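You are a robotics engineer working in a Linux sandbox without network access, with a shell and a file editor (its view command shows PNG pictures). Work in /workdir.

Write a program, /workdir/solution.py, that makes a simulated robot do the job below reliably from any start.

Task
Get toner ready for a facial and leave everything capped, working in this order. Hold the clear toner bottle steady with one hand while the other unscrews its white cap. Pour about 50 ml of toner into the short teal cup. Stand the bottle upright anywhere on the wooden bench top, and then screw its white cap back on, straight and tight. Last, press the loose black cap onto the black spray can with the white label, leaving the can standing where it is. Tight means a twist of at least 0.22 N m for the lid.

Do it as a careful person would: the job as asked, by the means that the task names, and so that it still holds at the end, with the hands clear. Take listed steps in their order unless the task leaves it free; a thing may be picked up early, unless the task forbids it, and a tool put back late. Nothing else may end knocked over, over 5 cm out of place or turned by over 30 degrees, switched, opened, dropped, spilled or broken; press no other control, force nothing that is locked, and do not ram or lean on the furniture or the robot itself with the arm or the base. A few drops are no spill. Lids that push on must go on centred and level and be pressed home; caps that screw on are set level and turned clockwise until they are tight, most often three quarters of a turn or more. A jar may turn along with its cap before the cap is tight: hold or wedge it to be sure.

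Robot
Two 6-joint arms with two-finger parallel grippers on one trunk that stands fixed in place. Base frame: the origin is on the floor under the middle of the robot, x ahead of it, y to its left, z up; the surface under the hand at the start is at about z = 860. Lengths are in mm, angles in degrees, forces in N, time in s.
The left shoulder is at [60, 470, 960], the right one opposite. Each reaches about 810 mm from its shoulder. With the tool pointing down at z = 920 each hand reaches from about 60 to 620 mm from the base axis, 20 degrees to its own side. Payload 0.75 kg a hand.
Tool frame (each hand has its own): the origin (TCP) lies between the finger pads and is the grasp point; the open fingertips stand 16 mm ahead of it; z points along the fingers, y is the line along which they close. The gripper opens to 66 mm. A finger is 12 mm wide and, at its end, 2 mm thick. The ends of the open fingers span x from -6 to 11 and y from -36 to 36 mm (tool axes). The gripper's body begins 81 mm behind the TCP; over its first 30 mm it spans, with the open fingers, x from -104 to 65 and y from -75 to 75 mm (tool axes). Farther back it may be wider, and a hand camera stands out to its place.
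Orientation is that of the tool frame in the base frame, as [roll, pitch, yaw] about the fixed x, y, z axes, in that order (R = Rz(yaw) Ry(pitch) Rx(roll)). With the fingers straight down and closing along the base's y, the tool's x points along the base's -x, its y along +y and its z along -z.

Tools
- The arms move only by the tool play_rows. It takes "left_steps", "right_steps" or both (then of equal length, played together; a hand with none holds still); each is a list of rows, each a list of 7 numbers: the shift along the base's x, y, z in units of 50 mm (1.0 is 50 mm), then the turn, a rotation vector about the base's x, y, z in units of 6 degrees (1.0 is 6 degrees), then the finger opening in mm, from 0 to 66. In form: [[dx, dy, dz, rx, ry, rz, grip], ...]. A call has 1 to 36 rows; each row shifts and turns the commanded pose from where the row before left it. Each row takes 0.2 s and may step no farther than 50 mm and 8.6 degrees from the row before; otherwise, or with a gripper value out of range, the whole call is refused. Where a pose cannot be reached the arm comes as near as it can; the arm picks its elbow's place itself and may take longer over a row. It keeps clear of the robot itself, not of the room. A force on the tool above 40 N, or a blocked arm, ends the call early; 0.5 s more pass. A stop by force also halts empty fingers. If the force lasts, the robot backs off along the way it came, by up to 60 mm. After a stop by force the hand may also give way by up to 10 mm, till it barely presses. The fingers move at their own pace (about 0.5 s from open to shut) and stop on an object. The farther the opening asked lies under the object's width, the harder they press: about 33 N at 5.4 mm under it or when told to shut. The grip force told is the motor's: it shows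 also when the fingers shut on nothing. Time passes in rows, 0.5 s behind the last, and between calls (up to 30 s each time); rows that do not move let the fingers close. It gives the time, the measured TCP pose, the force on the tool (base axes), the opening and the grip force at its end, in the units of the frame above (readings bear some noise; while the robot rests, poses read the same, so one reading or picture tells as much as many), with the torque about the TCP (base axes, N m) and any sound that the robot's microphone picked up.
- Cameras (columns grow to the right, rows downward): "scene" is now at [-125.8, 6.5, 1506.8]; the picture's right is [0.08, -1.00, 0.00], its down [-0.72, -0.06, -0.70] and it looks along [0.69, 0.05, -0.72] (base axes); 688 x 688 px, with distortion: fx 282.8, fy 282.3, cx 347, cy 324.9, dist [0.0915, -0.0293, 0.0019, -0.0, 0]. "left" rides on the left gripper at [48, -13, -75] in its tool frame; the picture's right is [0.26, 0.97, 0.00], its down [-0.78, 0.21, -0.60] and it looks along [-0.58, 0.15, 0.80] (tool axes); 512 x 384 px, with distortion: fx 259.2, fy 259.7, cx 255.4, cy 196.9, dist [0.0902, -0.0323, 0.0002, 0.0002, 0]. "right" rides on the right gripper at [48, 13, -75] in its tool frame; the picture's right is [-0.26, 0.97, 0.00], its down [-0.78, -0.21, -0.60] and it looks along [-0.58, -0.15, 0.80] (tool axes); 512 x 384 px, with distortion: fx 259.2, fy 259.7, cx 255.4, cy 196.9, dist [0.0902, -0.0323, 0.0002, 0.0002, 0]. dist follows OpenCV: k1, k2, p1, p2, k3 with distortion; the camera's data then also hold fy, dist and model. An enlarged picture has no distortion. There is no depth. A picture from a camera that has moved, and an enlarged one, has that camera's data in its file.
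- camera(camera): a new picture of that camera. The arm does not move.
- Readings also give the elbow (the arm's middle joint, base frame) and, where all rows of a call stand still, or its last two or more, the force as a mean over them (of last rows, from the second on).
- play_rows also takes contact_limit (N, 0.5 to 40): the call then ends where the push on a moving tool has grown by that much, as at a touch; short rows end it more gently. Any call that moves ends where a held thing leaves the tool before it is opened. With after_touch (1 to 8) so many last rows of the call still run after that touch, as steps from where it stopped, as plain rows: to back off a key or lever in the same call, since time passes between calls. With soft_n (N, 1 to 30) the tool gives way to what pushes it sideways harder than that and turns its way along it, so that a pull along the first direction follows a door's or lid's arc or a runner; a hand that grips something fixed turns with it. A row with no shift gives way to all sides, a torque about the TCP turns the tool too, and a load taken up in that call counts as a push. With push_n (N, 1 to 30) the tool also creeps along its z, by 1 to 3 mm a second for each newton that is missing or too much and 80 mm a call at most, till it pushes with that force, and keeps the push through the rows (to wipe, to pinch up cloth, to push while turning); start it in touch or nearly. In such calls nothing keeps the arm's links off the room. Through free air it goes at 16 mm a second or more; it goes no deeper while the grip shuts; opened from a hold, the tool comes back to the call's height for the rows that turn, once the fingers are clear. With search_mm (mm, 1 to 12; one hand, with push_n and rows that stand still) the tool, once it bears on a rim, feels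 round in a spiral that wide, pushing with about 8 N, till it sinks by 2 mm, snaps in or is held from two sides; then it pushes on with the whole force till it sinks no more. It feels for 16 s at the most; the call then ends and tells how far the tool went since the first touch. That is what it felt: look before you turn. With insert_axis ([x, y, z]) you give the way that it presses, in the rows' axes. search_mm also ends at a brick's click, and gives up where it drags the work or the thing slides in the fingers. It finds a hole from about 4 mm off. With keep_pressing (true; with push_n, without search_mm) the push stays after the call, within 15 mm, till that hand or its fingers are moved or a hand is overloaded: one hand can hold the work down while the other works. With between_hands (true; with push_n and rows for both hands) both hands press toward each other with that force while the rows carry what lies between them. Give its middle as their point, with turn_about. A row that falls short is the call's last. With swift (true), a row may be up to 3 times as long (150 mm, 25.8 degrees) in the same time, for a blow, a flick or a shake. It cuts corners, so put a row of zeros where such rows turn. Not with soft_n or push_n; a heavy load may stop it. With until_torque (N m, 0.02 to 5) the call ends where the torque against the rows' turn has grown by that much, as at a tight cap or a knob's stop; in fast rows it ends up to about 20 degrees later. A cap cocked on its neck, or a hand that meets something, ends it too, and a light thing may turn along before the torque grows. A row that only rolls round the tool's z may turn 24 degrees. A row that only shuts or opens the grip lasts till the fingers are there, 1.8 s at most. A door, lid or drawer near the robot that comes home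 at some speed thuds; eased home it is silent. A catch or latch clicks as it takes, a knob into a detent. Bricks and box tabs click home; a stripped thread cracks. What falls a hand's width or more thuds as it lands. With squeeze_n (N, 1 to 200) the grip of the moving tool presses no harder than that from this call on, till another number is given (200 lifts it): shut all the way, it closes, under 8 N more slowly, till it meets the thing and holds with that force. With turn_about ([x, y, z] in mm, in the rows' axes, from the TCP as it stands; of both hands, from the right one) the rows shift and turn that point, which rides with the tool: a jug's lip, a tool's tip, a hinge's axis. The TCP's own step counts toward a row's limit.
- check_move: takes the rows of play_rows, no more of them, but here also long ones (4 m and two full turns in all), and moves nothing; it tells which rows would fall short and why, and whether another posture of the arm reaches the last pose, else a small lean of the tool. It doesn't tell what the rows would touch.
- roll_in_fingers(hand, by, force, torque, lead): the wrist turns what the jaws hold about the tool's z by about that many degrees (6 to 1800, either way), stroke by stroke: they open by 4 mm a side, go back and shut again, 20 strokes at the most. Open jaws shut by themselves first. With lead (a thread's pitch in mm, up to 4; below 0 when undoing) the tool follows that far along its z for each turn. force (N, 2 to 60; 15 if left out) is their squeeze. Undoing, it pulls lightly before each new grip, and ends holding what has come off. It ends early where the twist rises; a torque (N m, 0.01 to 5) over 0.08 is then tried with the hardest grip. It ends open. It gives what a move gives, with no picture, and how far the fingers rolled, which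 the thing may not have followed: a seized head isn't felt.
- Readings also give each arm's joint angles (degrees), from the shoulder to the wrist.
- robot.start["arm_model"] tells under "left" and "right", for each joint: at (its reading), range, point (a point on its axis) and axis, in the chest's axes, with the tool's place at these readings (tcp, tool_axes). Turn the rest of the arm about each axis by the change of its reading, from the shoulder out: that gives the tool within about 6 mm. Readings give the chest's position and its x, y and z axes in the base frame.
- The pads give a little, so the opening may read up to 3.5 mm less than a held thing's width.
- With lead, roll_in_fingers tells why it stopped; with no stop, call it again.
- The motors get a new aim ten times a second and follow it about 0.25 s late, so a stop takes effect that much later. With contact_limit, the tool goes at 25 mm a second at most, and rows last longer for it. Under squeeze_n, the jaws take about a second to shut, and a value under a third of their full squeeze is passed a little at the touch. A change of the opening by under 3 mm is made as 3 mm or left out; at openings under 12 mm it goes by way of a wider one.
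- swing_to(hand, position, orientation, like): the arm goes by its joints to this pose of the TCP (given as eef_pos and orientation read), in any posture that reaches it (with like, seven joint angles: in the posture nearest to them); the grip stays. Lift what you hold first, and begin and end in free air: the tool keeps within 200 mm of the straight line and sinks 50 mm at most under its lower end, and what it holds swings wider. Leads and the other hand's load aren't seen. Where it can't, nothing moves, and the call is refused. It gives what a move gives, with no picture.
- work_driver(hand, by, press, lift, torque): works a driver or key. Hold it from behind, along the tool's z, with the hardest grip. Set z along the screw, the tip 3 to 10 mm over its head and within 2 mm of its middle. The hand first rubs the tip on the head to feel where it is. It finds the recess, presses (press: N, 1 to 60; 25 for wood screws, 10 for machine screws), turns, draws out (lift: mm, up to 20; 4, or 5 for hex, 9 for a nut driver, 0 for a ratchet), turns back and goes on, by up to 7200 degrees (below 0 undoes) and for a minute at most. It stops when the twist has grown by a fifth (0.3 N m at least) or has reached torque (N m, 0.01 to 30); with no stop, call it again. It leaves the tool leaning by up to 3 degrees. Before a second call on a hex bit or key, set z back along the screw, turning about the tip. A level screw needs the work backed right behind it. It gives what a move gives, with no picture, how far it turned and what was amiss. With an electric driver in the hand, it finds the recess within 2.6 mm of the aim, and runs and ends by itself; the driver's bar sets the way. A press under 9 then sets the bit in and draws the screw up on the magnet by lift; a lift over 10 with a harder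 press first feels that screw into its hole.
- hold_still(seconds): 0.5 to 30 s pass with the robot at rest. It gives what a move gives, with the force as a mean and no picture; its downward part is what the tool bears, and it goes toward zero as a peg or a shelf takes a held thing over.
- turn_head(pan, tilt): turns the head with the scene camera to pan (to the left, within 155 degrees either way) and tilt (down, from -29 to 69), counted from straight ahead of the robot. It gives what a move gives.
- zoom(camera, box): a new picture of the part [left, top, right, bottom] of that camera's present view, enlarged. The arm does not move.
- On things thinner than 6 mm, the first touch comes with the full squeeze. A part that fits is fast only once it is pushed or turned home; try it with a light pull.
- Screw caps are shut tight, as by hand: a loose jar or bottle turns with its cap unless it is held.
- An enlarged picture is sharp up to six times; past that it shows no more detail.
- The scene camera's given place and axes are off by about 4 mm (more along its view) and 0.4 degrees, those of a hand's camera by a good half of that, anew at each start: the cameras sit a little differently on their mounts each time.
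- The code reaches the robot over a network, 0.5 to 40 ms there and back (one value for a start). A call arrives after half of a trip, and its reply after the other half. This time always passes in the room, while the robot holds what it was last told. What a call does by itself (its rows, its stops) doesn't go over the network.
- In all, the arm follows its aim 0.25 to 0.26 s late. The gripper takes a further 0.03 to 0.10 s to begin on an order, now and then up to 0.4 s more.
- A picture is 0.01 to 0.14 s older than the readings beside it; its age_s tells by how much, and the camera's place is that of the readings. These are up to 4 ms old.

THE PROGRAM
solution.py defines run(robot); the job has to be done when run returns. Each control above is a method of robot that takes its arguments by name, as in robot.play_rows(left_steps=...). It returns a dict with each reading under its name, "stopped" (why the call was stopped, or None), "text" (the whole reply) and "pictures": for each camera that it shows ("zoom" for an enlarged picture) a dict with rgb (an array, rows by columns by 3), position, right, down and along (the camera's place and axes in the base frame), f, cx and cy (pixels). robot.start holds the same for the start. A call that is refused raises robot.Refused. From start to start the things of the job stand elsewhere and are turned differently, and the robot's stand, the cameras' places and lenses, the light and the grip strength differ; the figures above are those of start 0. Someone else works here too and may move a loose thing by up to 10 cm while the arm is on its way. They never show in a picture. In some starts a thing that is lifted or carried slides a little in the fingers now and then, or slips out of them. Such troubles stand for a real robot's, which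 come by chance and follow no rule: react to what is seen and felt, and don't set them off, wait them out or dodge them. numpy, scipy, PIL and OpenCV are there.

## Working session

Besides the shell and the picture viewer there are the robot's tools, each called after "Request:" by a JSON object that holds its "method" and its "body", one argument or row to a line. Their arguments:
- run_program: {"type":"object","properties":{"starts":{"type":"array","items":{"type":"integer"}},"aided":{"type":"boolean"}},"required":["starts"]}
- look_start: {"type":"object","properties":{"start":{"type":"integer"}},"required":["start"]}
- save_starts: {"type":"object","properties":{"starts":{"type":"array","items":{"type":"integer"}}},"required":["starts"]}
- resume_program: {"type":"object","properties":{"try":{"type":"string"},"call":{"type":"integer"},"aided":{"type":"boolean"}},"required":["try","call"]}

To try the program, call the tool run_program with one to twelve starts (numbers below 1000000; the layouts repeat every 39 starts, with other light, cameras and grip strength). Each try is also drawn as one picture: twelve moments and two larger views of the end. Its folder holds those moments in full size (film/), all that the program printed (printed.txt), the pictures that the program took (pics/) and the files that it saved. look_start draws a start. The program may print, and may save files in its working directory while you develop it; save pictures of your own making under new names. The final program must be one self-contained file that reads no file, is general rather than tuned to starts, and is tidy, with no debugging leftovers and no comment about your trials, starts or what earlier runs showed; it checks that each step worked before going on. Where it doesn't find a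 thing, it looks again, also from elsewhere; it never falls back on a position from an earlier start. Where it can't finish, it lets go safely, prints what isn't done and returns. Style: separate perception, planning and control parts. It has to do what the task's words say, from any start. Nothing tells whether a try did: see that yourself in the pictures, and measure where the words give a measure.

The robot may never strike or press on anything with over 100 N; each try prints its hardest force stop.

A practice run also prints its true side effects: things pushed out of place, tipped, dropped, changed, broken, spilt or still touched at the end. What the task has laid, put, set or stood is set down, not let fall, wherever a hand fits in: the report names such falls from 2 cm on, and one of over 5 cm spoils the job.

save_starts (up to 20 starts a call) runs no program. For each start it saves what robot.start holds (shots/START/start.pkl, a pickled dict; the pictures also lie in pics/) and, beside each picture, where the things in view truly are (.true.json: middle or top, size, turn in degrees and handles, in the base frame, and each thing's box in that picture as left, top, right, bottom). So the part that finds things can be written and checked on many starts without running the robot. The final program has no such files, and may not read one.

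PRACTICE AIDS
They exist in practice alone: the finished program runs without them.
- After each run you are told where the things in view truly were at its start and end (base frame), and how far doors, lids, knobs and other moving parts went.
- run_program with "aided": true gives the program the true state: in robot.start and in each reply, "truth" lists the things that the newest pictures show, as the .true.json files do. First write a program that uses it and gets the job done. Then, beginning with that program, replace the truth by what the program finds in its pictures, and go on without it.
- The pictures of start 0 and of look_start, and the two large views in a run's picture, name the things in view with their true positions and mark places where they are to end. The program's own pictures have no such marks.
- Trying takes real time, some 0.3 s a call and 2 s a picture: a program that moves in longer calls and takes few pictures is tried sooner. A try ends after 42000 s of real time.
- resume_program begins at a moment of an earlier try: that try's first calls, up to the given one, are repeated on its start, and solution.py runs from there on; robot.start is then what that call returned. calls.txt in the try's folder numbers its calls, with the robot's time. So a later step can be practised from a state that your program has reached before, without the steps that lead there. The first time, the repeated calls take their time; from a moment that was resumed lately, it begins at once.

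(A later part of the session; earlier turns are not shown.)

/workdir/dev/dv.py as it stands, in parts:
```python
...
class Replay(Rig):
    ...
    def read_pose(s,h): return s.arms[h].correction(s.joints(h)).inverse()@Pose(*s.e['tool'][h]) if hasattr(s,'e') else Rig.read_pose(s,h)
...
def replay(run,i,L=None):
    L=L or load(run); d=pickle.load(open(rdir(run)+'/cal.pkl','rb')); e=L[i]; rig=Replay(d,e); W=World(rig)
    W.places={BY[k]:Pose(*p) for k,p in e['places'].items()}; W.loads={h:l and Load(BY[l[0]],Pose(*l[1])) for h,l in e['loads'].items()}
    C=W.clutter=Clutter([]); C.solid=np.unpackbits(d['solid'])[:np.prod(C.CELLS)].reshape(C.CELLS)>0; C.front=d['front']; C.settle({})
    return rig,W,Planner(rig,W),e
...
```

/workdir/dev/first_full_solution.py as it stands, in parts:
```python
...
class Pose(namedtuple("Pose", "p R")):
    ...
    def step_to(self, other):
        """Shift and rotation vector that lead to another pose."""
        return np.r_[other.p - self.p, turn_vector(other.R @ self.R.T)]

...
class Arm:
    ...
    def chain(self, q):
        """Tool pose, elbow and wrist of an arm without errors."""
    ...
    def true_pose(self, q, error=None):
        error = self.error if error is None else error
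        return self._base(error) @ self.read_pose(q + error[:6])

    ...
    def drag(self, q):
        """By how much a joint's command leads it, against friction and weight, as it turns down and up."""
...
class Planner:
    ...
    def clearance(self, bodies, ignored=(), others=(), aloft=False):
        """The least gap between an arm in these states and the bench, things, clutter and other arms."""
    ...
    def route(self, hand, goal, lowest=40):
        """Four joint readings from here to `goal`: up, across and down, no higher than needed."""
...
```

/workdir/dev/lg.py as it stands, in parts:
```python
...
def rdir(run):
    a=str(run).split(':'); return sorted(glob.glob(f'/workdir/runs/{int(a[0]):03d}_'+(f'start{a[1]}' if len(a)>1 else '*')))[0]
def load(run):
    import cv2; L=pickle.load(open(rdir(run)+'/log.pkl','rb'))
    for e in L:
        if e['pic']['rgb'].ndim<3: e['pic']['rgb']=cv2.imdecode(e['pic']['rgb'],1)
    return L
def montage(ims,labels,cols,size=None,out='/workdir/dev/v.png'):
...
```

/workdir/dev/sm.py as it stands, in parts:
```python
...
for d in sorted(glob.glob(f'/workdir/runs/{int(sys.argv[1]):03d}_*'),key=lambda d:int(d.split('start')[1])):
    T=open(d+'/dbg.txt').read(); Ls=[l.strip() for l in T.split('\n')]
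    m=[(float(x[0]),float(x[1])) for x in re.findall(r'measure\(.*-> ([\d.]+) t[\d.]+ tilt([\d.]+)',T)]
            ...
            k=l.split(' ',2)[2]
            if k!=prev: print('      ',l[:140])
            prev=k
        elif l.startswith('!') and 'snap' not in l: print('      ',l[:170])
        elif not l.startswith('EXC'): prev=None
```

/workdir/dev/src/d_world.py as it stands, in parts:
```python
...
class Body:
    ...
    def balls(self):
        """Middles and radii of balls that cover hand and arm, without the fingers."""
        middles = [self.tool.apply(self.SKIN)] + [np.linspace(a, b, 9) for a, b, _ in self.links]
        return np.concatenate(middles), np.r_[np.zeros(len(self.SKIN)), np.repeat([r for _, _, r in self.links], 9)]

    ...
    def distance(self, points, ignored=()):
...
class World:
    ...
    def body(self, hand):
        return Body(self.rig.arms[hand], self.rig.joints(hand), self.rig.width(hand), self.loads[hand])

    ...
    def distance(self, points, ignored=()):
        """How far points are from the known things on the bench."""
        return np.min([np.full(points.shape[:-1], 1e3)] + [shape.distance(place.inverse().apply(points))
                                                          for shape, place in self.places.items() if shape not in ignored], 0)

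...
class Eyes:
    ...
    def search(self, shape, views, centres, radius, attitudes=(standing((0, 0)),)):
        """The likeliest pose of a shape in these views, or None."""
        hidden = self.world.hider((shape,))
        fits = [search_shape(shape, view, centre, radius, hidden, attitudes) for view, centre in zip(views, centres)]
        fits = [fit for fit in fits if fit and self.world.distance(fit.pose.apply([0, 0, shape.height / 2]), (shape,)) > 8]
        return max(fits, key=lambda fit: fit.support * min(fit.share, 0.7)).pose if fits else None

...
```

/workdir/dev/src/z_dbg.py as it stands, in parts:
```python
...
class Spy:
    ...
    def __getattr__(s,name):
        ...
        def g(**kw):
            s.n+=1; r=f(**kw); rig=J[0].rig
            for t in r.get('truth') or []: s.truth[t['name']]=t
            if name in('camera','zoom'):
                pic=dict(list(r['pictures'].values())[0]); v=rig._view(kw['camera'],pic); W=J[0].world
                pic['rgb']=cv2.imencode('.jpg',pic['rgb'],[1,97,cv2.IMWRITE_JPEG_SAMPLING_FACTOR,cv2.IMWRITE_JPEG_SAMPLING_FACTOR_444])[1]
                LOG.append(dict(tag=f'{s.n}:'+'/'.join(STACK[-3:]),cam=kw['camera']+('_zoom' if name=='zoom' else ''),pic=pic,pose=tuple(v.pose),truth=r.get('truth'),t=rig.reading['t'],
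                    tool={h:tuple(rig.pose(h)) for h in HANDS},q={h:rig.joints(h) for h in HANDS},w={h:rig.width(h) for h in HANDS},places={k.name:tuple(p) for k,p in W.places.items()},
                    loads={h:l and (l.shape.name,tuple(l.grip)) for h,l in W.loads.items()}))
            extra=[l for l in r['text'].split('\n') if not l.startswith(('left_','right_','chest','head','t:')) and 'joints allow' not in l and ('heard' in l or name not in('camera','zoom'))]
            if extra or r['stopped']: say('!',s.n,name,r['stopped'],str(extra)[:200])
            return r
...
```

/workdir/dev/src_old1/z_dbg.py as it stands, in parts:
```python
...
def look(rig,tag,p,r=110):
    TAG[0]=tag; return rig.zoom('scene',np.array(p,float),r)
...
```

```bash
cd /workdir/dev; python3 sm.py 30 | cut -c1-175 | sed 's/stopped in row/row/; s/; the commanded.*//; s/(the readings.*//' | grep -v "EXC.*Stopped"
```

```text
1 ml 50.68 tilt (87, 92) seat 139 139 129 129 tw 0.25 0.38 0.37 strokes 1 finds 2 snap 1 lid [0, 0]124.0 t0 cap [0, 0]90.0 t0 end 495 543.3 
       EXC close Trouble('the right hand has missed the white cap')
2 ml 50.42 tilt (82, 88) seat 131 126 tw 0.34 0.42 0.46 strokes 1 finds 12 snap 2 lid [0, 0]124.0 t0 cap [43, -166]0.0 t0 end 942 1238.6 
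       EXC find Trouble('the black cap is not to be found')
       EXC take Trouble('the left arm cannot follow its path')
       ! 411 play_rows row 8 (left hand): the held thing left the tool
       ! 574 play_rows row 2 (right hand): the force on the tool passed its limit at 40 N 
       ! 575 play_rows None ['stops so far: 1, the hardest at 40 N']
       ! 579 play_rows None ['stops so far: 1, the hardest at 40 N']
       ! 580 play_rows None ['stops so far: 1, the hardest at 40 N']
       ! 581 play_rows None ['stops so far: 1, the hardest at 40 N']
       ! 582 swing_to None ['stops so far: 1, the hardest at 40 N']
       ! 587 play_rows None ['stops so far: 1, the hardest at 40 N']
       ! 588 play_rows None ['stops so far: 1, the hardest at 40 N']
       ! 589 play_rows None ['stops so far: 1, the hardest at 40 N']
       ! 590 play_rows None ['stops so far: 1, the hardest at 40 N']
       ! 591 play_rows None ['stops so far: 1, the hardest at 40 N']
       ! 592 play_rows None ['stops so far: 1, the hardest at 40 N']
       ! 593 play_rows None ['stops so far: 1, the hardest at 40 N']
       ! 594 play_rows None ['stops so far: 1, the hardest at 40 N']
       ! 595 play_rows None ['stops so far: 1, the hardest at 40 N']
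       ! 596 play_rows None ['stops so far: 1, the hardest at 40 N']
       ! 597 play_rows None ['stops so far: 1, the hardest at 40 N']
       ! 598 play_rows None ['stops so far: 1, the hardest at 40 N']
       ! 599 play_rows None ['stops so far: 1, the hardest at 40 N']
       ! 600 play_rows None ['stops so far: 1, the hardest at 40 N']
       ! 601 play_rows None ['stops so far: 1, the hardest at 40 N']
       ! 602 play_rows row 2 (right hand): the force on the tool passed its limit at 40 N 
       ! 603 play_rows None ['stops so far: 2, the hardest at 40 N']
       ! 607 play_rows None ['stops so far: 2, the hardest at 40 N']
       ! 608 play_rows None ['stops so far: 2, the hardest at 40 N']
       ! 609 play_rows None ['stops so far: 2, the hardest at 40 N']
       ! 614 play_rows None ['stops so far: 2, the hardest at 40 N']
       ! 615 play_rows None ['stops so far: 2, the hardest at 40 N']
       ! 616 play_rows None ['stops so far: 2, the hardest at 40 N']
       ! 617 play_rows None ['stops so far: 2, the hardest at 40 N']
       ! 618 play_rows None ['stops so far: 2, the hardest at 40 N']
       ! 619 play_rows None ['stops so far: 2, the hardest at 40 N']
       ! 620 play_rows None ['stops so far: 2, the hardest at 40 N']
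       ! 621 play_rows None ['stops so far: 2, the hardest at 40 N']
       ! 622 play_rows None ['stops so far: 2, the hardest at 40 N']
       ! 623 play_rows None ['stops so far: 2, the hardest at 40 N']
       ! 624 play_rows None ['stops so far: 2, the hardest at 40 N']
       ! 625 play_rows None ['stops so far: 2, the hardest at 40 N']
       ! 626 play_rows None ['stops so far: 2, the hardest at 40 N']
       ! 627 play_rows None ['stops so far: 2, the hardest at 40 N']
       ! 628 play_rows None ['stops so far: 2, the hardest at 40 N']
       ! 629 play_rows None ['stops so far: 2, the hardest at 40 N']
       ! 630 play_rows None ['stops so far: 2, the hardest at 40 N']
       ! 631 play_rows None ['stops so far: 2, the hardest at 40 N']
       ! 632 play_rows None ['stops so far: 2, the hardest at 40 N']
       ! 633 play_rows None ['stops so far: 2, the hardest at 40 N']
       ! 634 play_rows None ['stops so far: 2, the hardest at 40 N']
       ! 635 play_rows None ['stops so far: 2, the hardest at 40 N']
       ! 636 play_rows None ['stops so far: 2, the hardest at 40 N']
       ! 637 play_rows None ['stops so far: 2, the hardest at 40 N']
       ! 638 play_rows None ['stops so far: 2, the hardest at 40 N']
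       EXC cap_can Trouble('the black cap does not snap onto the can')
       ! 641 play_rows None ['stops so far: 2, the hardest at 40 N']
       ! 642 play_rows None ['stops so far: 2, the hardest at 40 N']
       ! 643 play_rows None ['stops so far: 2, the hardest at 40 N']
       ! 644 swing_to None ['stops so far: 2, the hardest at 40 N']
       ! 647 play_rows None ['stops so far: 2, the hardest at 40 N']
       ! 648 play_rows None ['stops so far: 2, the hardest at 40 N']
       ! 649 play_rows None ['stops so far: 2, the hardest at 40 N']
       ! 652 play_rows None ['stops so far: 2, the hardest at 40 N']
       ! 653 play_rows None ['stops so far: 2, the hardest at 40 N']
       ! 654 play_rows None ['stops so far: 2, the hardest at 40 N']
       ! 658 play_rows None ['stops so far: 2, the hardest at 40 N']
       ! 667 play_rows None ['stops so far: 2, the hardest at 40 N']
       ! 669 play_rows None ['stops so far: 2, the hardest at 40 N']
       ! 671 play_rows None ['stops so far: 2, the hardest at 40 N']
       ! 673 play_rows None ['stops so far: 2, the hardest at 40 N']
       ! 675 play_rows None ['stops so far: 2, the hardest at 40 N']
       ! 677 play_rows None ['stops so far: 2, the hardest at 40 N']
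       ! 679 swing_to None ['stops so far: 2, the hardest at 40 N']
       ! 681 play_rows None ['stops so far: 2, the hardest at 40 N']
       ! 682 play_rows None ['stops so far: 2, the hardest at 40 N']
       ! 683 play_rows None ['stops so far: 2, the hardest at 40 N']
       ! 685 swing_to None ['stops so far: 2, the hardest at 40 N']
       ! 687 play_rows None ['stops so far: 2, the hardest at 40 N']
       ! 688 play_rows None ['stops so far: 2, the hardest at 40 N']
       ! 690 play_rows None ['stops so far: 2, the hardest at 40 N']
       ! 692 play_rows None ['stops so far: 2, the hardest at 40 N']
       ! 694 play_rows None ['stops so far: 2, the hardest at 40 N']
       ! 696 play_rows None ['stops so far: 2, the hardest at 40 N']
       ! 698 play_rows None ['stops so far: 2, the hardest at 40 N']
       ! 700 swing_to None ['stops so far: 2, the hardest at 40 N']
       ! 702 play_rows None ['stops so far: 2, the hardest at 40 N']
       ! 703 play_rows None ['stops so far: 2, the hardest at 40 N']
       ! 704 play_rows None ['stops so far: 2, the hardest at 40 N']
       ! 706 swing_to None ['stops so far: 2, the hardest at 40 N']
       ! 713 play_rows None ['stops so far: 2, the hardest at 40 N']
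       ! 716 play_rows None ['stops so far: 2, the hardest at 40 N']
       ! 717 play_rows None ['stops so far: 2, the hardest at 40 N']
       ! 718 play_rows None ['stops so far: 2, the hardest at 40 N']
       ! 722 play_rows None ['stops so far: 2, the hardest at 40 N']
       ! 723 play_rows None ['stops so far: 2, the hardest at 40 N']
       ! 728 play_rows None ['stops so far: 2, the hardest at 40 N']
       ! 729 play_rows None ['stops so far: 2, the hardest at 40 N']
       ! 730 play_rows None ['stops so far: 2, the hardest at 40 N']
       ! 731 play_rows None ['stops so far: 2, the hardest at 40 N']
       ! 732 play_rows None ['stops so far: 2, the hardest at 40 N']
       ! 733 play_rows None ['stops so far: 2, the hardest at 40 N']
       ! 734 play_rows None ['stops so far: 2, the hardest at 40 N']
       ! 735 play_rows None ['stops so far: 2, the hardest at 40 N']
       ! 736 play_rows None ['stops so far: 2, the hardest at 40 N']
       ! 737 play_rows None ['stops so far: 2, the hardest at 40 N']
       ! 738 play_rows None ['stops so far: 2, the hardest at 40 N']
       ! 739 play_rows None ['stops so far: 2, the hardest at 40 N']
       ! 740 play_rows None ['stops so far: 2, the hardest at 40 N']
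       ! 741 play_rows None ['stops so far: 2, the hardest at 40 N']
       ! 742 play_rows None ['stops so far: 2, the hardest at 40 N']
       ! 743 play_rows None ['stops so far: 2, the hardest at 40 N']
       ! 744 play_rows None ['stops so far: 2, the hardest at 40 N']
       ! 745 play_rows None ['stops so far: 2, the hardest at 40 N']
       ! 746 play_rows None ['stops so far: 2, the hardest at 40 N']
       ! 747 play_rows None ['stops so far: 2, the hardest at 40 N']
       ! 748 play_rows None ['stops so far: 2, the hardest at 40 N']
       ! 749 play_rows None ['stops so far: 2, the hardest at 40 N']
       ! 750 play_rows None ['stops so far: 2, the hardest at 40 N']
       ! 751 play_rows None ['stops so far: 2, the hardest at 40 N']
       ! 752 play_rows None ['stops so far: 2, the hardest at 40 N']
       ! 753 play_rows None ['stops so far: 2, the hardest at 40 N']
       ! 757 play_rows None ['stops so far: 2, the hardest at 40 N']
       ! 758 play_rows None ['stops so far: 2, the hardest at 40 N']
       ! 759 play_rows None ['stops so far: 2, the hardest at 40 N']
       ! 764 play_rows None ['stops so far: 2, the hardest at 40 N']
       ! 765 play_rows None ['stops so far: 2, the hardest at 40 N']
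       ! 766 play_rows None ['stops so far: 2, the hardest at 40 N']
       ! 767 play_rows None ['stops so far: 2, the hardest at 40 N']
       ! 768 play_rows None ['stops so far: 2, the hardest at 40 N']
       ! 769 play_rows None ['stops so far: 2, the hardest at 40 N']
       ! 770 play_rows None ['stops so far: 2, the hardest at 40 N']
       ! 771 play_rows None ['stops so far: 2, the hardest at 40 N']
       ! 772 play_rows None ['stops so far: 2, the hardest at 40 N']
       ! 773 play_rows None ['stops so far: 2, the hardest at 40 N']
       ! 774 play_rows None ['stops so far: 2, the hardest at 40 N']
       ! 775 play_rows None ['stops so far: 2, the hardest at 40 N']
       ! 776 play_rows None ['stops so far: 2, the hardest at 40 N']
       ! 777 play_rows None ['stops so far: 2, the hardest at 40 N']
       ! 778 play_rows None ['stops so far: 2, the hardest at 40 N']
       ! 779 play_rows None ['stops so far: 2, the hardest at 40 N']
       ! 780 play_rows None ['stops so far: 2, the hardest at 40 N']
       ! 781 play_rows None ['stops so far: 2, the hardest at 40 N']
       ! 782 play_rows None ['stops so far: 2, the hardest at 40 N']
       ! 783 play_rows None ['stops so far: 2, the hardest at 40 N']
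       ! 784 play_rows None ['stops so far: 2, the hardest at 40 N']
       ! 788 play_rows None ['stops so far: 2, the hardest at 40 N']
       ! 789 play_rows None ['stops so far: 2, the hardest at 40 N']
       ! 790 play_rows None ['stops so far: 2, the hardest at 40 N']
       ! 795 play_rows None ['stops so far: 2, the hardest at 40 N']
       ! 796 play_rows None ['stops so far: 2, the hardest at 40 N']
       ! 797 play_rows None ['stops so far: 2, the hardest at 40 N']
       ! 798 play_rows None ['stops so far: 2, the hardest at 40 N']
       ! 799 play_rows None ['stops so far: 2, the hardest at 40 N']
       ! 800 play_rows None ['stops so far: 2, the hardest at 40 N']
       ! 801 play_rows None ['stops so far: 2, the hardest at 40 N']
       ! 802 play_rows None ['stops so far: 2, the hardest at 40 N']
       ! 803 play_rows None ['stops so far: 2, the hardest at 40 N']
       ! 804 play_rows None ['stops so far: 2, the hardest at 40 N']
       ! 805 play_rows None ['stops so far: 2, the hardest at 40 N']
       ! 806 play_rows None ['stops so far: 2, the hardest at 40 N']
       ! 807 play_rows None ['stops so far: 2, the hardest at 40 N']
       ! 808 play_rows None ['stops so far: 2, the hardest at 40 N']
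       ! 809 play_rows None ['stops so far: 2, the hardest at 40 N']
       ! 810 play_rows None ['stops so far: 2, the hardest at 40 N']
       ! 811 play_rows None ['stops so far: 2, the hardest at 40 N']
       ! 812 play_rows None ['stops so far: 2, the hardest at 40 N']
       ! 813 play_rows None ['stops so far: 2, the hardest at 40 N']
       ! 814 play_rows None ['stops so far: 2, the hardest at 40 N']
       ! 815 play_rows None ['stops so far: 2, the hardest at 40 N']
       EXC cap_can Trouble('the black cap does not snap onto the can')
       ! 818 play_rows None ['stops so far: 2, the hardest at 40 N']
       ! 819 play_rows None ['stops so far: 2, the hardest at 40 N']
       ! 820 play_rows None ['stops so far: 2, the hardest at 40 N']
       ! 823 play_rows None ['stops so far: 2, the hardest at 40 N']
       ! 824 play_rows None ['stops so far: 2, the hardest at 40 N']
       ! 825 play_rows None ['stops so far: 2, the hardest at 40 N']
       ! 828 play_rows None ['stops so far: 2, the hardest at 40 N']
       ! 829 play_rows None ['stops so far: 2, the hardest at 40 N']
       ! 830 play_rows None ['stops so far: 2, the hardest at 40 N']
       ! 834 play_rows None ['stops so far: 2, the hardest at 40 N']
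       ! 843 play_rows None ['stops so far: 2, the hardest at 40 N']
       ! 845 play_rows None ['stops so far: 2, the hardest at 40 N']
       ! 847 play_rows None ['stops so far: 2, the hardest at 40 N']
       ! 849 play_rows None ['stops so far: 2, the hardest at 40 N']
       ! 851 play_rows None ['stops so far: 2, the hardest at 40 N']
       ! 853 play_rows None ['stops so far: 2, the hardest at 40 N']
       ! 855 swing_to None ['stops so far: 2, the hardest at 40 N']
       ! 857 play_rows None ['stops so far: 2, the hardest at 40 N']
       ! 858 play_rows None ['stops so far: 2, the hardest at 40 N']
       ! 859 play_rows None ['stops so far: 2, the hardest at 40 N']
       ! 861 swing_to None ['stops so far: 2, the hardest at 40 N']
       ! 863 play_rows None ['stops so far: 2, the hardest at 40 N']
       ! 864 play_rows None ['stops so far: 2, the hardest at 40 N']
       ! 866 play_rows None ['stops so far: 2, the hardest at 40 N']
       ! 868 play_rows None ['stops so far: 2, the hardest at 40 N']
       ! 870 play_rows None ['stops so far: 2, the hardest at 40 N']
       ! 872 play_rows None ['stops so far: 2, the hardest at 40 N']
       ! 874 play_rows None ['stops so far: 2, the hardest at 40 N']
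       ! 876 swing_to None ['stops so far: 2, the hardest at 40 N']
       ! 878 play_rows None ['stops so far: 2, the hardest at 40 N']
       ! 879 play_rows None ['stops so far: 2, the hardest at 40 N']
       ! 880 play_rows None ['stops so far: 2, the hardest at 40 N']
       ! 882 swing_to None ['stops so far: 2, the hardest at 40 N']
       ! 884 play_rows None ['stops so far: 2, the hardest at 40 N']
       EXC find Trouble('the black cap is not to be found')
       ! 885 play_rows None ['stops so far: 2, the hardest at 40 N']
       ! 886 play_rows None ['stops so far: 2, the hardest at 40 N']
       ! 899 play_rows None ['stops so far: 2, the hardest at 40 N']
       ! 901 play_rows None ['stops so far: 2, the hardest at 40 N']
       ! 903 play_rows None ['stops so far: 2, the hardest at 40 N']
       ! 905 play_rows None ['stops so far: 2, the hardest at 40 N']
       ! 907 play_rows None ['stops so far: 2, the hardest at 40 N']
< truncated lines 217-442 >
...the hardest at 40 N']
       ! 544 play_rows None ['stops so far: 2, the hardest at 40 N']
       ! 545 play_rows None ['stops so far: 2, the hardest at 40 N']
       ! 546 play_rows None ['stops so far: 2, the hardest at 40 N']
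       ! 547 play_rows None ['stops so far: 2, the hardest at 40 N']
       ! 548 play_rows None ['stops so far: 2, the hardest at 40 N']
       ! 549 play_rows None ['stops so far: 2, the hardest at 40 N']
       ! 550 play_rows None ['stops so far: 2, the hardest at 40 N']
       ! 551 play_rows None ['stops so far: 2, the hardest at 40 N']
       ! 552 play_rows row 3 (right hand): the force on the tool passed its limit at 40 N 
       ! 553 play_rows None ['stops so far: 3, the hardest at 40 N']
       ! 557 play_rows None ['stops so far: 3, the hardest at 40 N']
       ! 558 swing_to None ['stops so far: 3, the hardest at 40 N']
       ! 559 play_rows None ['stops so far: 3, the hardest at 40 N']
       ! 560 play_rows None ['stops so far: 3, the hardest at 40 N']
       ! 564 play_rows None ['stops so far: 3, the hardest at 40 N']
       ! 565 play_rows None ['stops so far: 3, the hardest at 40 N']
       ! 566 play_rows None ['stops so far: 3, the hardest at 40 N']
       ! 567 play_rows None ['stops so far: 3, the hardest at 40 N']
       ! 568 play_rows None ['stops so far: 3, the hardest at 40 N']
       ! 569 play_rows None ['stops so far: 3, the hardest at 40 N']
       ! 570 play_rows None ['stops so far: 3, the hardest at 40 N']
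       ! 571 play_rows None ['stops so far: 3, the hardest at 40 N']
       ! 572 play_rows None ['stops so far: 3, the hardest at 40 N']
       ! 573 play_rows None ['stops so far: 3, the hardest at 40 N']
       ! 574 play_rows None ['stops so far: 3, the hardest at 40 N']
       ! 575 play_rows None ['stops so far: 3, the hardest at 40 N']
       ! 576 play_rows None ['stops so far: 3, the hardest at 40 N']
       ! 577 play_rows None ['stops so far: 3, the hardest at 40 N']
       ! 578 play_rows None ['stops so far: 3, the hardest at 40 N']
       ! 579 play_rows None ['stops so far: 3, the hardest at 40 N']
       ! 580 play_rows None ['stops so far: 3, the hardest at 40 N']
       ! 581 play_rows None ['stops so far: 3, the hardest at 40 N']
       ! 582 play_rows row 4 (right hand): the force on the tool passed its limit at 40 N 
       ! 583 play_rows None ['stops so far: 4, the hardest at 40 N']
       ! 587 play_rows None ['stops so far: 4, the hardest at 40 N']
       ! 588 swing_to None ['stops so far: 4, the hardest at 40 N']
       ! 592 play_rows None ['stops so far: 4, the hardest at 40 N']
       ! 593 play_rows None ['stops so far: 4, the hardest at 40 N']
       ! 594 play_rows None ['stops so far: 4, the hardest at 40 N']
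       ! 595 play_rows None ['stops so far: 4, the hardest at 40 N']
       ! 596 play_rows None ['stops so far: 4, the hardest at 40 N']
       ! 597 play_rows None ['stops so far: 4, the hardest at 40 N']
       ! 598 play_rows None ['stops so far: 4, the hardest at 40 N']
       ! 599 play_rows None ['stops so far: 4, the hardest at 40 N']
       ! 600 play_rows None ['stops so far: 4, the hardest at 40 N']
       ! 601 play_rows None ['stops so far: 4, the hardest at 40 N']
       ! 602 play_rows None ['stops so far: 4, the hardest at 40 N']
       ! 603 play_rows None ['stops so far: 4, the hardest at 40 N']
       ! 604 play_rows None ['stops so far: 4, the hardest at 40 N']
       ! 605 play_rows row 3 (right hand): the force on the tool passed its limit at 40 N 
       ! 606 play_rows None ['stops so far: 5, the hardest at 40 N']
       EXC cap_can Trouble('the black cap does not snap onto the can')
       ! 609 play_rows None ['stops so far: 5, the hardest at 40 N']
       ! 610 swing_to None ['stops so far: 5, the hardest at 40 N']
       ! 611 play_rows None ['stops so far: 5, the hardest at 40 N']
       ! 614 play_rows None ['stops so far: 5, the hardest at 40 N']
       ! 615 play_rows None ['stops so far: 5, the hardest at 40 N']
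       ! 616 play_rows None ['stops so far: 5, the hardest at 40 N']
       ! 619 play_rows None ['stops so far: 5, the hardest at 40 N']
       ! 620 play_rows None ['stops so far: 5, the hardest at 40 N']
       ! 621 play_rows None ['stops so far: 5, the hardest at 40 N']
       ! 626 play_rows None ['stops so far: 5, the hardest at 40 N']
       ! 627 play_rows None ['stops so far: 5, the hardest at 40 N']
       ! 630 play_rows None ['stops so far: 5, the hardest at 40 N']
       ! 631 play_rows None ['stops so far: 5, the hardest at 40 N']
       ! 632 play_rows None ['stops so far: 5, the hardest at 40 N']
       ! 633 play_rows None ['stops so far: 5, the hardest at 40 N']
       ! 634 play_rows None ['stops so far: 5, the hardest at 40 N']
       ! 638 play_rows None ['stops so far: 5, the hardest at 40 N']
       ! 639 play_rows None ['stops so far: 5, the hardest at 40 N']
       ! 640 swing_to None ['stops so far: 5, the hardest at 40 N']
       ! 644 play_rows None ['stops so far: 5, the hardest at 40 N']
       ! 645 play_rows None ['stops so far: 5, the hardest at 40 N']
       ! 646 play_rows None ['stops so far: 5, the hardest at 40 N']
       ! 647 play_rows None ['stops so far: 5, the hardest at 40 N']
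       ! 648 play_rows None ['stops so far: 5, the hardest at 40 N']
       ! 650 play_rows None ['stops so far: 5, the hardest at 40 N']
       ! 651 play_rows None ['stops so far: 5, the hardest at 40 N']
       ! 652 play_rows None ['stops so far: 5, the hardest at 40 N']
       ! 653 play_rows None ['stops so far: 5, the hardest at 40 N']
       ! 654 play_rows None ['stops so far: 5, the hardest at 40 N']
       ! 655 play_rows None ['stops so far: 5, the hardest at 40 N']
7 ml 50.94 tilt (85, 89) seat 140 140 138 138 131 128 tw 0.32 0.39 0.42 strokes 1 finds 14 snap 1 lid [0, 0]124.0 t0 cap [-118, -195]0.0 t0 end 739 706.6 
       ! 457 play_rows row 2 (right hand): the force on the tool passed its limit at 40 N 
       ! 458 play_rows None ['stops so far: 1, the hardest at 40 N']
       ! 462 play_rows None ['stops so far: 1, the hardest at 40 N']
       ! 463 swing_to None ['stops so far: 1, the hardest at 40 N']
       ! 464 play_rows None ['stops so far: 1, the hardest at 40 N']
       ! 465 play_rows None ['stops so far: 1, the hardest at 40 N']
       ! 470 play_rows None ['stops so far: 1, the hardest at 40 N']
       ! 471 play_rows None ['stops so far: 1, the hardest at 40 N']
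       ! 472 play_rows None ['stops so far: 1, the hardest at 40 N']
       ! 473 play_rows None ['stops so far: 1, the hardest at 40 N']
       ! 474 play_rows None ['stops so far: 1, the hardest at 40 N']
       ! 475 play_rows None ['stops so far: 1, the hardest at 40 N']
       ! 476 play_rows None ['stops so far: 1, the hardest at 40 N']
       ! 477 play_rows None ['stops so far: 1, the hardest at 40 N']
       ! 478 play_rows None ['stops so far: 1, the hardest at 40 N']
       ! 479 play_rows None ['stops so far: 1, the hardest at 40 N']
       ! 480 play_rows None ['stops so far: 1, the hardest at 40 N']
       ! 481 play_rows None ['stops so far: 1, the hardest at 40 N']
       ! 482 play_rows None ['stops so far: 1, the hardest at 40 N']
       ! 483 play_rows None ['stops so far: 1, the hardest at 40 N']
       ! 484 play_rows None ['stops so far: 1, the hardest at 40 N']
       ! 485 play_rows None ['stops so far: 1, the hardest at 40 N']
       ! 486 play_rows row 2 (right hand): the force on the tool passed its limit at 40 N 
       ! 487 play_rows None ['stops so far: 2, the hardest at 40 N']
       ! 491 play_rows None ['stops so far: 2, the hardest at 40 N']
       ! 492 swing_to None ['stops so far: 2, the hardest at 40 N']
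       ! 493 play_rows None ['stops so far: 2, the hardest at 40 N']
       ! 494 play_rows None ['stops so far: 2, the hardest at 40 N']
       ! 499 play_rows None ['stops so far: 2, the hardest at 40 N']
       ! 500 play_rows None ['stops so far: 2, the hardest at 40 N']
       ! 501 play_rows None ['stops so far: 2, the hardest at 40 N']
       ! 502 play_rows None ['stops so far: 2, the hardest at 40 N']
       ! 503 play_rows None ['stops so far: 2, the hardest at 40 N']
       ! 504 play_rows None ['stops so far: 2, the hardest at 40 N']
       ! 505 play_rows None ['stops so far: 2, the hardest at 40 N']
       ! 506 play_rows None ['stops so far: 2, the hardest at 40 N']
       ! 507 play_rows None ['stops so far: 2, the hardest at 40 N']
       ! 508 play_rows None ['stops so far: 2, the hardest at 40 N']
       ! 509 play_rows None ['stops so far: 2, the hardest at 40 N']
       ! 510 play_rows None ['stops so far: 2, the hardest at 40 N']
       ! 511 play_rows None ['stops so far: 2, the hardest at 40 N']
       ! 512 play_rows None ['stops so far: 2, the hardest at 40 N']
       ! 513 play_rows None ['stops so far: 2, the hardest at 40 N']
       ! 514 play_rows None ['stops so far: 2, the hardest at 40 N']
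       ! 515 play_rows None ['stops so far: 2, the hardest at 40 N']
       ! 516 play_rows None ['stops so far: 2, the hardest at 40 N']
       ! 517 play_rows None ['stops so far: 2, the hardest at 40 N']
       ! 518 play_rows None ['stops so far: 2, the hardest at 40 N']
       ! 519 play_rows None ['stops so far: 2, the hardest at 40 N']
       ! 520 play_rows None ['stops so far: 2, the hardest at 40 N']
       EXC cap_can Trouble('the black cap does not snap onto the can')
       ! 523 play_rows None ['stops so far: 2, the hardest at 40 N']
       ! 524 play_rows None ['stops so far: 2, the hardest at 40 N']
       ! 525 play_rows None ['stops so far: 2, the hardest at 40 N']
       ! 528 play_rows None ['stops so far: 2, the hardest at 40 N']
       ! 529 play_rows None ['stops so far: 2, the hardest at 40 N']
       ! 530 play_rows None ['stops so far: 2, the hardest at 40 N']
       ! 533 play_rows None ['stops so far: 2, the hardest at 40 N']
       ! 534 play_rows None ['stops so far: 2, the hardest at 40 N']
       ! 535 play_rows None ['stops so far: 2, the hardest at 40 N']
       ! 540 play_rows None ['stops so far: 2, the hardest at 40 N']
       ! 544 play_rows None ['stops so far: 2, the hardest at 40 N']
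       ! 545 play_rows None ['stops so far: 2, the hardest at 40 N']
       ! 546 play_rows None ['stops so far: 2, the hardest at 40 N']
       ! 556 play_rows None ['stops so far: 2, the hardest at 40 N']
       ! 560 play_rows None ['stops so far: 2, the hardest at 40 N']
       ! 561 play_rows None ['stops so far: 2, the hardest at 40 N']
       ! 562 play_rows None ['stops so far: 2, the hardest at 40 N']
       ! 572 play_rows None ['stops so far: 2, the hardest at 40 N']
       ! 576 play_rows None ['stops so far: 2, the hardest at 40 N']
       ! 577 play_rows None ['stops so far: 2, the hardest at 40 N']
       ! 578 play_rows None ['stops so far: 2, the hardest at 40 N']
       ! 588 play_rows None ['stops so far: 2, the hardest at 40 N']
       ! 592 play_rows None ['stops so far: 2, the hardest at 40 N']
       ! 593 play_rows None ['stops so far: 2, the hardest at 40 N']
       ! 594 play_rows None ['stops so far: 2, the hardest at 40 N']
       EXC take Trouble('things keep moving')
       ! 604 play_rows None ['stops so far: 2, the hardest at 40 N']
       ! 605 play_rows None ['stops so far: 2, the hardest at 40 N']
       ! 610 play_rows None ['stops so far: 2, the hardest at 40 N']
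       ! 614 play_rows None ['stops so far: 2, the hardest at 40 N']
       ! 615 play_rows None ['stops so far: 2, the hardest at 40 N']
       ! 616 play_rows None ['stops so far: 2, the hardest at 40 N']
       ! 626 play_rows None ['stops so far: 2, the hardest at 40 N']
       ! 630 play_rows None ['stops so far: 2, the hardest at 40 N']
       ! 631 play_rows None ['stops so far: 2, the hardest at 40 N']
       ! 632 play_rows None ['stops so far: 2, the hardest at 40 N']
       ! 642 play_rows None ['stops so far: 2, the hardest at 40 N']
       ! 646 play_rows None ['stops so far: 2, the hardest at 40 N']
       ! 647 play_rows None ['stops so far: 2, the hardest at 40 N']
       ! 648 play_rows None ['stops so far: 2, the hardest at 40 N']
       ! 658 play_rows None ['stops so far: 2, the hardest at 40 N']
       ! 662 play_rows None ['stops so far: 2, the hardest at 40 N']
       ! 663 play_rows None ['stops so far: 2, the hardest at 40 N']
       ! 664 play_rows None ['stops so far: 2, the hardest at 40 N']
       EXC take Trouble('things keep moving')
       ! 674 play_rows None ['stops so far: 2, the hardest at 40 N']
       ! 679 play_rows None ['stops so far: 2, the hardest at 40 N']
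       ! 683 play_rows None ['stops so far: 2, the hardest at 40 N']
       ! 684 play_rows None ['stops so far: 2, the hardest at 40 N']
       ! 694 play_rows None ['stops so far: 2, the hardest at 40 N']
       ! 698 play_rows None ['stops so far: 2, the hardest at 40 N']
       ! 699 play_rows None ['stops so far: 2, the hardest at 40 N']
       ! 709 play_rows None ['stops so far: 2, the hardest at 40 N']
       ! 713 play_rows None ['stops so far: 2, the hardest at 40 N']
       ! 714 play_rows None ['stops so far: 2, the hardest at 40 N']
       ! 724 play_rows None ['stops so far: 2, the hardest at 40 N']
       ! 728 play_rows None ['stops so far: 2, the hardest at 40 N']
       ! 729 play_rows None ['stops so far: 2, the hardest at 40 N']
       EXC take Trouble('things keep moving')
       ! 739 play_rows None ['stops so far: 2, the hardest at 40 N']
8 ml 50.42 tilt (85, 90) seat 138 138 131 127 tw 0.32 0.39 0.40 strokes 1 finds 0 snap 1 lid [0, 0]124.0 t0 cap [0, 0]90.0 t0 end 436 506.4 
9 ml 54.65 tilt (90, 90) seat 141 141 140 140 140 140 138 138 131 128 tw 0.30 0.37 0.40 strokes 1 finds 0 snap 0 lid [0, 0]124.0 t0 cap [69, 19]0.0 t0 end 451 469.7 
       EXC take Trouble('there is no room to get at the black cap')
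       EXC take Trouble('there is no room to get at the black cap')
       EXC take Trouble('there is no room to get at the black cap')
       EXC take Trouble('there is no room to get at the black cap')
10 ml 51.47 tilt (85, 90) seat 133 126 tw 0.31 0.35 0.42 strokes 1 finds 0 snap 1 lid [0, 0]124.0 t0 cap [0, 0]90.0 t0 end 394 451.6 
11 ml 53.59 tilt (89, 94) seat 140 140 129 129 tw 0.26 0.35 0.36 strokes 1 finds 1 snap 1 lid [0, 0]124.0 t0 cap [0, 0]90.0 t0 end 463 492.6 
       ! 458 play_rows None ['stops so far: 1, the hardest at 40 N']
       ! 459 play_rows None ['stops so far: 1, the hardest at 40 N']
       ! 460 play_rows None ['stops so far: 1, the hardest at 40 N']
       ! 461 play_rows None ['stops so far: 1, the hardest at 40 N']
       ! 462 play_rows None ['stops so far: 1, the hardest at 40 N']
       ! 463 swing_to None ['stops so far: 1, the hardest at 40 N']
12 ml [] tilt [] seat tw strokes 0 finds 0 snap 0 lid [0, 0]123.0 t0 cap [-52, -211]0.0 t0 end 69 97.6 
       EXC steadying KeyError(<<run_path>.Shape object at 0x7f67811f9160>)
```

```bash
cd /workdir/dev; sed -i "s/l.startswith(('left_','right_','chest','head','t:'))/l.startswith(('left_','right_','chest','head','t:','stops so far'))/" src/z_dbg.py
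sed -i "s/T=open(d+'\/dbg.txt').read();/T=re.sub(r'.*None ..stops so far[^,]*, [^,]*N.\\\\]\\\\n','',open(d+'\/dbg.txt').read());/; s/l\[:170\])/re.sub(r'stopped in |;.*|.the readings.*','',l)[:110])/; s/if k!=prev: print/if k!=prev and 'Stopped' not in k: print/" sm.py
cat > lv.py <<'E'
"""python3 lv.py RUN:START FROMCALL TOCALL [regex to drop] -> compact trace"""
import sys,re
from lg import rdir
n=0; out=[]; drop=re.compile(sys.argv[4] if len(sys.argv)>4 else '^$')
for l in open(rdir(sys.argv[1])+'/dbg.txt'):
    l=l.strip(); m=re.match(r'\[(\d+) L',l) or re.match(r'! (\d+)',l)
    if m: n=int(m[1])
    if not int(sys.argv[2])<=n<=int(sys.argv[3]) or re.search(r"None \['stops so far[^,]*, [^,]*N'\]$",l) or drop.search(l): continue
    l=re.sub(r'look\(([^,]*),.*?\) ->',r'look(\1) ->',l); l=re.sub(r'pour az.*?\]\)','..)',l); l=re.sub(r' +',' ',l).replace('[ ','[').replace('. ',' ')
    m=re.search(r'(twist|measure)\(.*-> (\S+) \S+ (\S+)',l)
    if m: out[-1]+=f' {m[2]}@{m[3]}'
    elif l.startswith('level'): out[-1]+=' c'+l.split()[-1]
    else: out.append(l[:150])
print('\n'.join(out[:70]))
E
python3 sm.py 30 | head -32 | cut -c1-150
```

```text
1 ml 50.68 tilt (87, 92) seat 139 139 129 129 tw 0.25 0.38 0.37 strokes 1 finds 2 snap 1 lid [0, 0]124.0 t0 cap [0, 0]90.0 t0 end 495 543.3 
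       EXC close Trouble('the right hand has missed the white cap')
2 ml 50.42 tilt (82, 88) seat 131 126 tw 0.34 0.42 0.46 strokes 1 finds 12 snap 2 lid [0, 0]124.0 t0 cap [43, -166]0.0 t0 end 942 1238.6 
       EXC find Trouble('the black cap is not to be found')
       EXC take Trouble('the left arm cannot follow its path')
       ! 411 play_rows row 8 (left hand): the held thing left the tool
       ! 574 play_rows row 2 (right hand): the force on the tool passed its limit at 40 N 
       ! 602 play_rows row 2 (right hand): the force on the tool passed its limit at 40 N 
       EXC cap_can Trouble('the black cap does not snap onto the can')
       EXC cap_can Trouble('the black cap does not snap onto the can')
       EXC find Trouble('the black cap is not to be found')
       EXC find Trouble('the black cap is not to be found')
3 ml 64.61 tilt (68, 97) seat 137 137 132 129 tw 0.28 0.35 0.43 strokes 1 finds 2 snap 1 lid [0, 0]124.0 t0 cap [0, 0]90.0 t0 end 502 551.7 
       ! 150 play_rows row 5 (left hand): the held thing left the tool
       EXC run_toner Trouble("the toner's level is lost from view")
4 ml 50.15 tilt (82, 87) seat tw strokes 1 finds 0 snap 0 lid [-196, -663]0.0 t0 cap [16, -162]0.0 t0 end 273 314.9 
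       ! 252 play_rows row 2 (right hand): the force on the tool passed its limit at 40 N 
       ! 253 play_rows row 3 (right hand): the force on the tool passed its limit at 40 N 
       ! 254 play_rows row 3 (right hand): the force on the tool passed its limit at 40 N 
       ! 255 play_rows row 3 (right hand): the force on the tool passed its limit at 40 N 
5 ml 53.85 tilt (83, 88) seat 138 138 132 126 tw 0.30 0.37 0.41 strokes 1 finds 3 snap 1 lid [0, 0]124.0 t0 cap [0, 0]90.0 t0 end 478 549.1 
       ! 141 play_rows row 5 (left hand): the held thing left the tool
       ! 298 play_rows row 2 (right hand): the force on the tool passed its limit at 40 N 
       ! 299 play_rows row 4 (right hand): the force on the tool passed its limit at 40 N 
6 ml 49.63 tilt (93, 93) seat 137 137 137 137 138 138 136 136 133 127 tw 0.33 0.38 0.40 strokes 1 finds 1 snap 2 lid [0, 0]124.0 t0 cap [0, 0]90.0 t0 
       ! 466 play_rows row 3 (right hand): the force on the tool passed its limit at 40 N 
       ! 494 play_rows row 3 (right hand): the force on the tool passed its limit at 40 N 
       EXC cap_can Trouble('there is no room to get at the spray can')
       ! 552 play_rows row 3 (right hand): the force on the tool passed its limit at 40 N 
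       ! 582 play_rows row 4 (right hand): the force on the tool passed its limit at 40 N 
       ! 605 play_rows row 3 (right hand): the force on the tool passed its limit at 40 N 
       EXC cap_can Trouble('the black cap does not snap onto the can')
```

```bash
cd /workdir/dev; python3 lv.py 30:4 150 256 'look\(' | cut -c1-200 | tail -14; grep -n "^25[0-3] \|^ *25[0-3]" ../runs/030_start4/calls.txt | cut -c1-260; python3 - <<'E'
from dv import *
L=load('30:4'); i=[k for k,e in enumerate(L) if 'measure' in e['tag']][-1]
rig,W,pl,e=replay('30:4',i,L); print(e['q']); way=pl.route('right',np.array([-28.0, -29, 100, 0, 109, -28]),200); print(np.array(way).round())
for q in way: print(rig.arms['right'].true_pose(q).p)
E
```

```text
EXC release Stopped('the right arm stopped: stopped in row 3 (right hand): the force on the tool passed its limit at 40 N (the readings are from after
EXC let_go Stopped('the right arm stopped: stopped in row 3 (right hand): the force on the tool passed its limit at 40 N (the readings are from after 
[253 L109 t281] let_go()
[253 L109 t281] release(right)
! 254 play_rows stopped in row 3 (right hand): the force on the tool passed its limit at 40 N (the readings are from after the stop); the commanded po
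EXC release Stopped('the right arm stopped: stopped in row 3 (right hand): the force on the tool passed its limit at 40 N (the readings are from after
EXC let_go Stopped('the right arm stopped: stopped in row 3 (right hand): the force on the tool passed its limit at 40 N (the readings are from after 
[254 L109 t282] let_go()
[254 L109 t282] release(right)
! 255 play_rows stopped in row 3 (right hand): the force on the tool passed its limit at 40 N (the readings are from after the stop); the commanded po
EXC release Stopped('the right arm stopped: stopped in row 3 (right hand): the force on the tool passed its limit at 40 N (the readings are from after
EXC let_go Stopped('the right arm stopped: stopped in row 3 (right hand): the force on the tool passed its limit at 40 N (the readings are from after 
[255 L109 t283] let_go()
[255 L109 t283] release(right)
250:250 278.2 s zoom
251:251 278.4 s zoom
252:252 279.7 s play_rows
253:253 280.8 s play_rows
{'left': array([ 16.6,   7.3, 143.2,  -2.2, -51.6, -35.9]), 'right': array([  68.7,   49.2,   34. ,  -19.1,   50.6, -134.5])}
[[  69.   49.   34.  -19.   51. -134.]
 [  69.   45.   34.  -19.   51. -134.]
 [ -28.  -29.  100.    0.  109.  -28.]
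 [ -28.  -29.  100.    0.  109.  -28.]]
[ 370.71  165.56 1011.95]
[ 368.79  160.73 1059.58]
[ 225.1  -555.18 1149.66]
[ 225.1  -555.18 1149.66]
```

```bash
cd /workdir/dev; python3 - <<'E'
from dv import *
L=load('30:4'); i=[k for k,e in enumerate(L) if 'measure' in e['tag']][-1]
rig,W,pl,e=replay('30:4',i,L); print(W.body('right').distance(W.body('left').balls()[0]).min(), pl.clearance([W.body('right')],(),[W.body('left')]), pl.clearance([W.body('right')]))
fs=sorted(glob.glob(rdir('30:4')+'/film/*')); print([f.split('/')[-1] for f in fs])
ims=[np.array(Image.open(f).convert('RGB'))[170:430,150:560] for f in fs[-5:-1]]; montage(ims,[f.split('/')[-1] for f in fs[-5:-1]],2,560)
E
sed -n 250,262p ../runs/030_start4/calls.txt; grep -n "^ *\[24[0-9] \|^ *\[25[0-2] \|! 252" ../runs/030_start4/dbg.txt | cut -c1-120
```

```text
69.98374638533299 57.980540071093394 57.980540071093394
['00_0s.png', '01_19s.png', '02_42s.png', '03_61s.png', '04_82s.png', '05_101s.png', '06_132s.png', '07_156s.png', '08_187s.png', '09_218s.png', '10_270s.png', '11_315s.png']
250 278.2 s zoom
251 278.4 s zoom
252 279.7 s play_rows
253 280.8 s play_rows
254 281.9 s play_rows
255 283.0 s play_rows
256 285.0 s play_rows
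257 292.4 s play_rows
258 293.2 s swing_to
259 293.2 s zoom
260 297.2 s play_rows
261 298.0 s swing_to
262 300.7 s play_rows
152:  ! 252 play_rows stopped in row 2 (right hand): the force on the tool passed its limit at 40 N (the readings are fr
154: [252 L109 t280] let_go()
155:  [252 L109 t280] release(right)
```

View /workdir/dev/v.png

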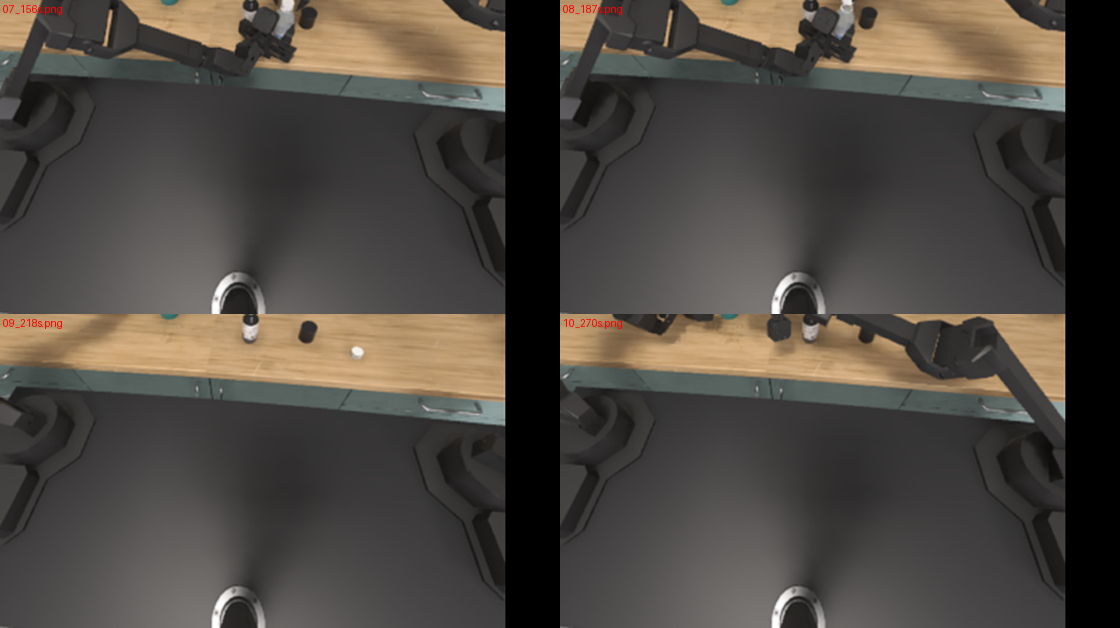

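```bash
cd /workdir/dev; python3 - <<'E'
from dv import *
rig,W,pl,e=replay('30:4',-1); A=rig.arms['right']; print('crank',A.crank,A.upper,A.fore,A.tool)
def jac(q):
    P=A.read_pose(q); return np.stack([P.step_to(A.read_pose(q+.01*e))/.01 for e in np.eye(6)],1)*np.r_[[180/np.pi/1000]*3,[1]*3][:,None]
for q3 in (30,34,40,45,50,55,60,70,90):
    q=np.array([60,45,q3,0,50,0.]); lo,hi=A.drag(q); tau=(hi-lo)/2/A.COMPLIANCE; Ji=np.linalg.inv(jac(q).T)
    print(q3,'reach',round(np.linalg.norm(A.chain(q)[2]-A.shoulder)),tau,[round(np.linalg.norm((Ji@(tau*[1,s,1,0,0,0]))[:3])) for s in(1,-1)])
E
for s in 7; do python3 lv.py 30:$s 405 490 'look\(' | cut -c1-150 | head -24; done; grep -h "watch(" ../runs/030_*/dbg.txt | sed 's/.*-> //' | cut -c1-45 | paste - - -
```

```text
crank 11.226839404705196 305.79746565333073 300.04311356870033 199.71061564173297
30 reach 598 [0.68 5.06 3.   0.29 0.36 0.19] [13, 112]
34 reach 594 [0.68 5.07 3.   0.29 0.35 0.19] [12, 93]
40 reach 587 [0.68 5.07 3.   0.29 0.34 0.19] [11, 74]
45 reach 580 [0.68 5.06 3.   0.29 0.32 0.19] [10, 63]
50 reach 571 [0.68 5.04 3.   0.29 0.31 0.19] [10, 55]
55 reach 562 [0.68 5.   3.   0.29 0.29 0.19] [10, 49]
60 reach 552 [0.68 4.96 3.   0.29 0.27 0.19] [10, 45]
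70 reach 528 [0.68 4.84 3.   0.29 0.24 0.19] [10, 37]
90 reach 468 [0.68 4.48 3.   0.29 0.2  0.19] [11, 29]
[413 L154 t422] let_go()
[413 L154 t422] release(right)
[417 L154 t430] release(left)
[423 L156 t438] cap_can()
[425 L158 t438] take(black cap,.)
L160 take_cap() -> right q[29 -0 120 44 41 -78.] [380.8 -152.9 34 ] az75
L162 close(right,black cap) -> None right [381.7 -150.9 33.3] F[-9.5 -5.7 2.5] w42.8 ff33.0
[433 L162 t448] lift(right)
L163 check_grip(right,(scene)) -> True grip[21.9 -0.1 25.1] tilt0.6 mid[381.9 -153.8 54.6] true[381 -150 55.]
L165 cap_over_can(right) -> right q[46 44 33 2 67 -4.] [514.3 14.7 124.8] az47
L169 check_grip(right,(scene,right)) -> True grip[21.3 -1.5 25.9] tilt2.6 mid[515.9 12.3 178.5] true[510 15 179.]
! 457 play_rows stopped in row 2 (right hand): the force on the tool passed its limit at 40 N (the readings are from after the stop); the commanded po
L169 press_cap(right,[512 13.5 125.1]) -> False right [512.9 13.5 122.9] F[0.2 0.1 0.1] w42.0 ff30.1
[457 L169 t474] lift(right,42.50)
L170 check_grip(right,(scene)) -> True grip[25 -1.7 24.9] tilt1.0 mid[515.4 12.3 161.6] true[512 17 164.]
L172 cap_over_can(right) -> right q[46 38 45 2 56 -4.] [513.4 15.4 126.7] az47
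L176 check_grip(right,(scene,right)) -> True grip[22.7 -1.6 27.1] tilt2.1 mid[515.4 14.4 177.9] true[510 17 178.]
! 486 play_rows stopped in row 2 (right hand): the force on the tool passed its limit at 40 N (the readings are from after the stop); the commanded po
L176 press_cap(right,[512.2 14.2 126.9]) -> False right [511.7 14.2 124.7] F[-2 -2.2 -2.4] w42.0 ff30.0
[486 L176 t498] lift(right,42.50)
L177 check_grip(right,(scene)) -> True grip[27 -1.9 26 ] tilt1.9 mid[513.5 12.7 164.3] true[509 17 167.]
L179 cap_over_can(right) -> right q[46 38 45 2 55 -4.] [513.7 16 129 ] az47
[ 57.3  32.5  42.4  22.9  32.4 132.1]  	[  68.6   42.9   43.4  -20.6   47.5 -131.7]  	[ 58.6  31.6  43.7  24.5  33.  131. ]  
[ 66.9  31.2  45.   21.5  30.6 130.1]  	[ 59.1  37.2  40.8  26.7  24.1 126.7]  	[40.9 51.5 26.  74.  51.5 82.8]  
[  68.7   48.1   33.8  -19.4   50.4 -134.1]  	[ 65.5  46.6  37.4  13.6  43.8 145.4]  	[ 65.5  46.5  37.7  13.6  43.6 145.4]  
[ 57.2  38.9  36.3   4.6  43.3 143.3]  	[ 64.4  35.8  31.   19.2  43.9 134.9]  	[ 53.5  29.7  39.9  20.9  42.8 134.8]  
[ 54.5  34.7  42.9  11.9  39.4 142.1]  		
```

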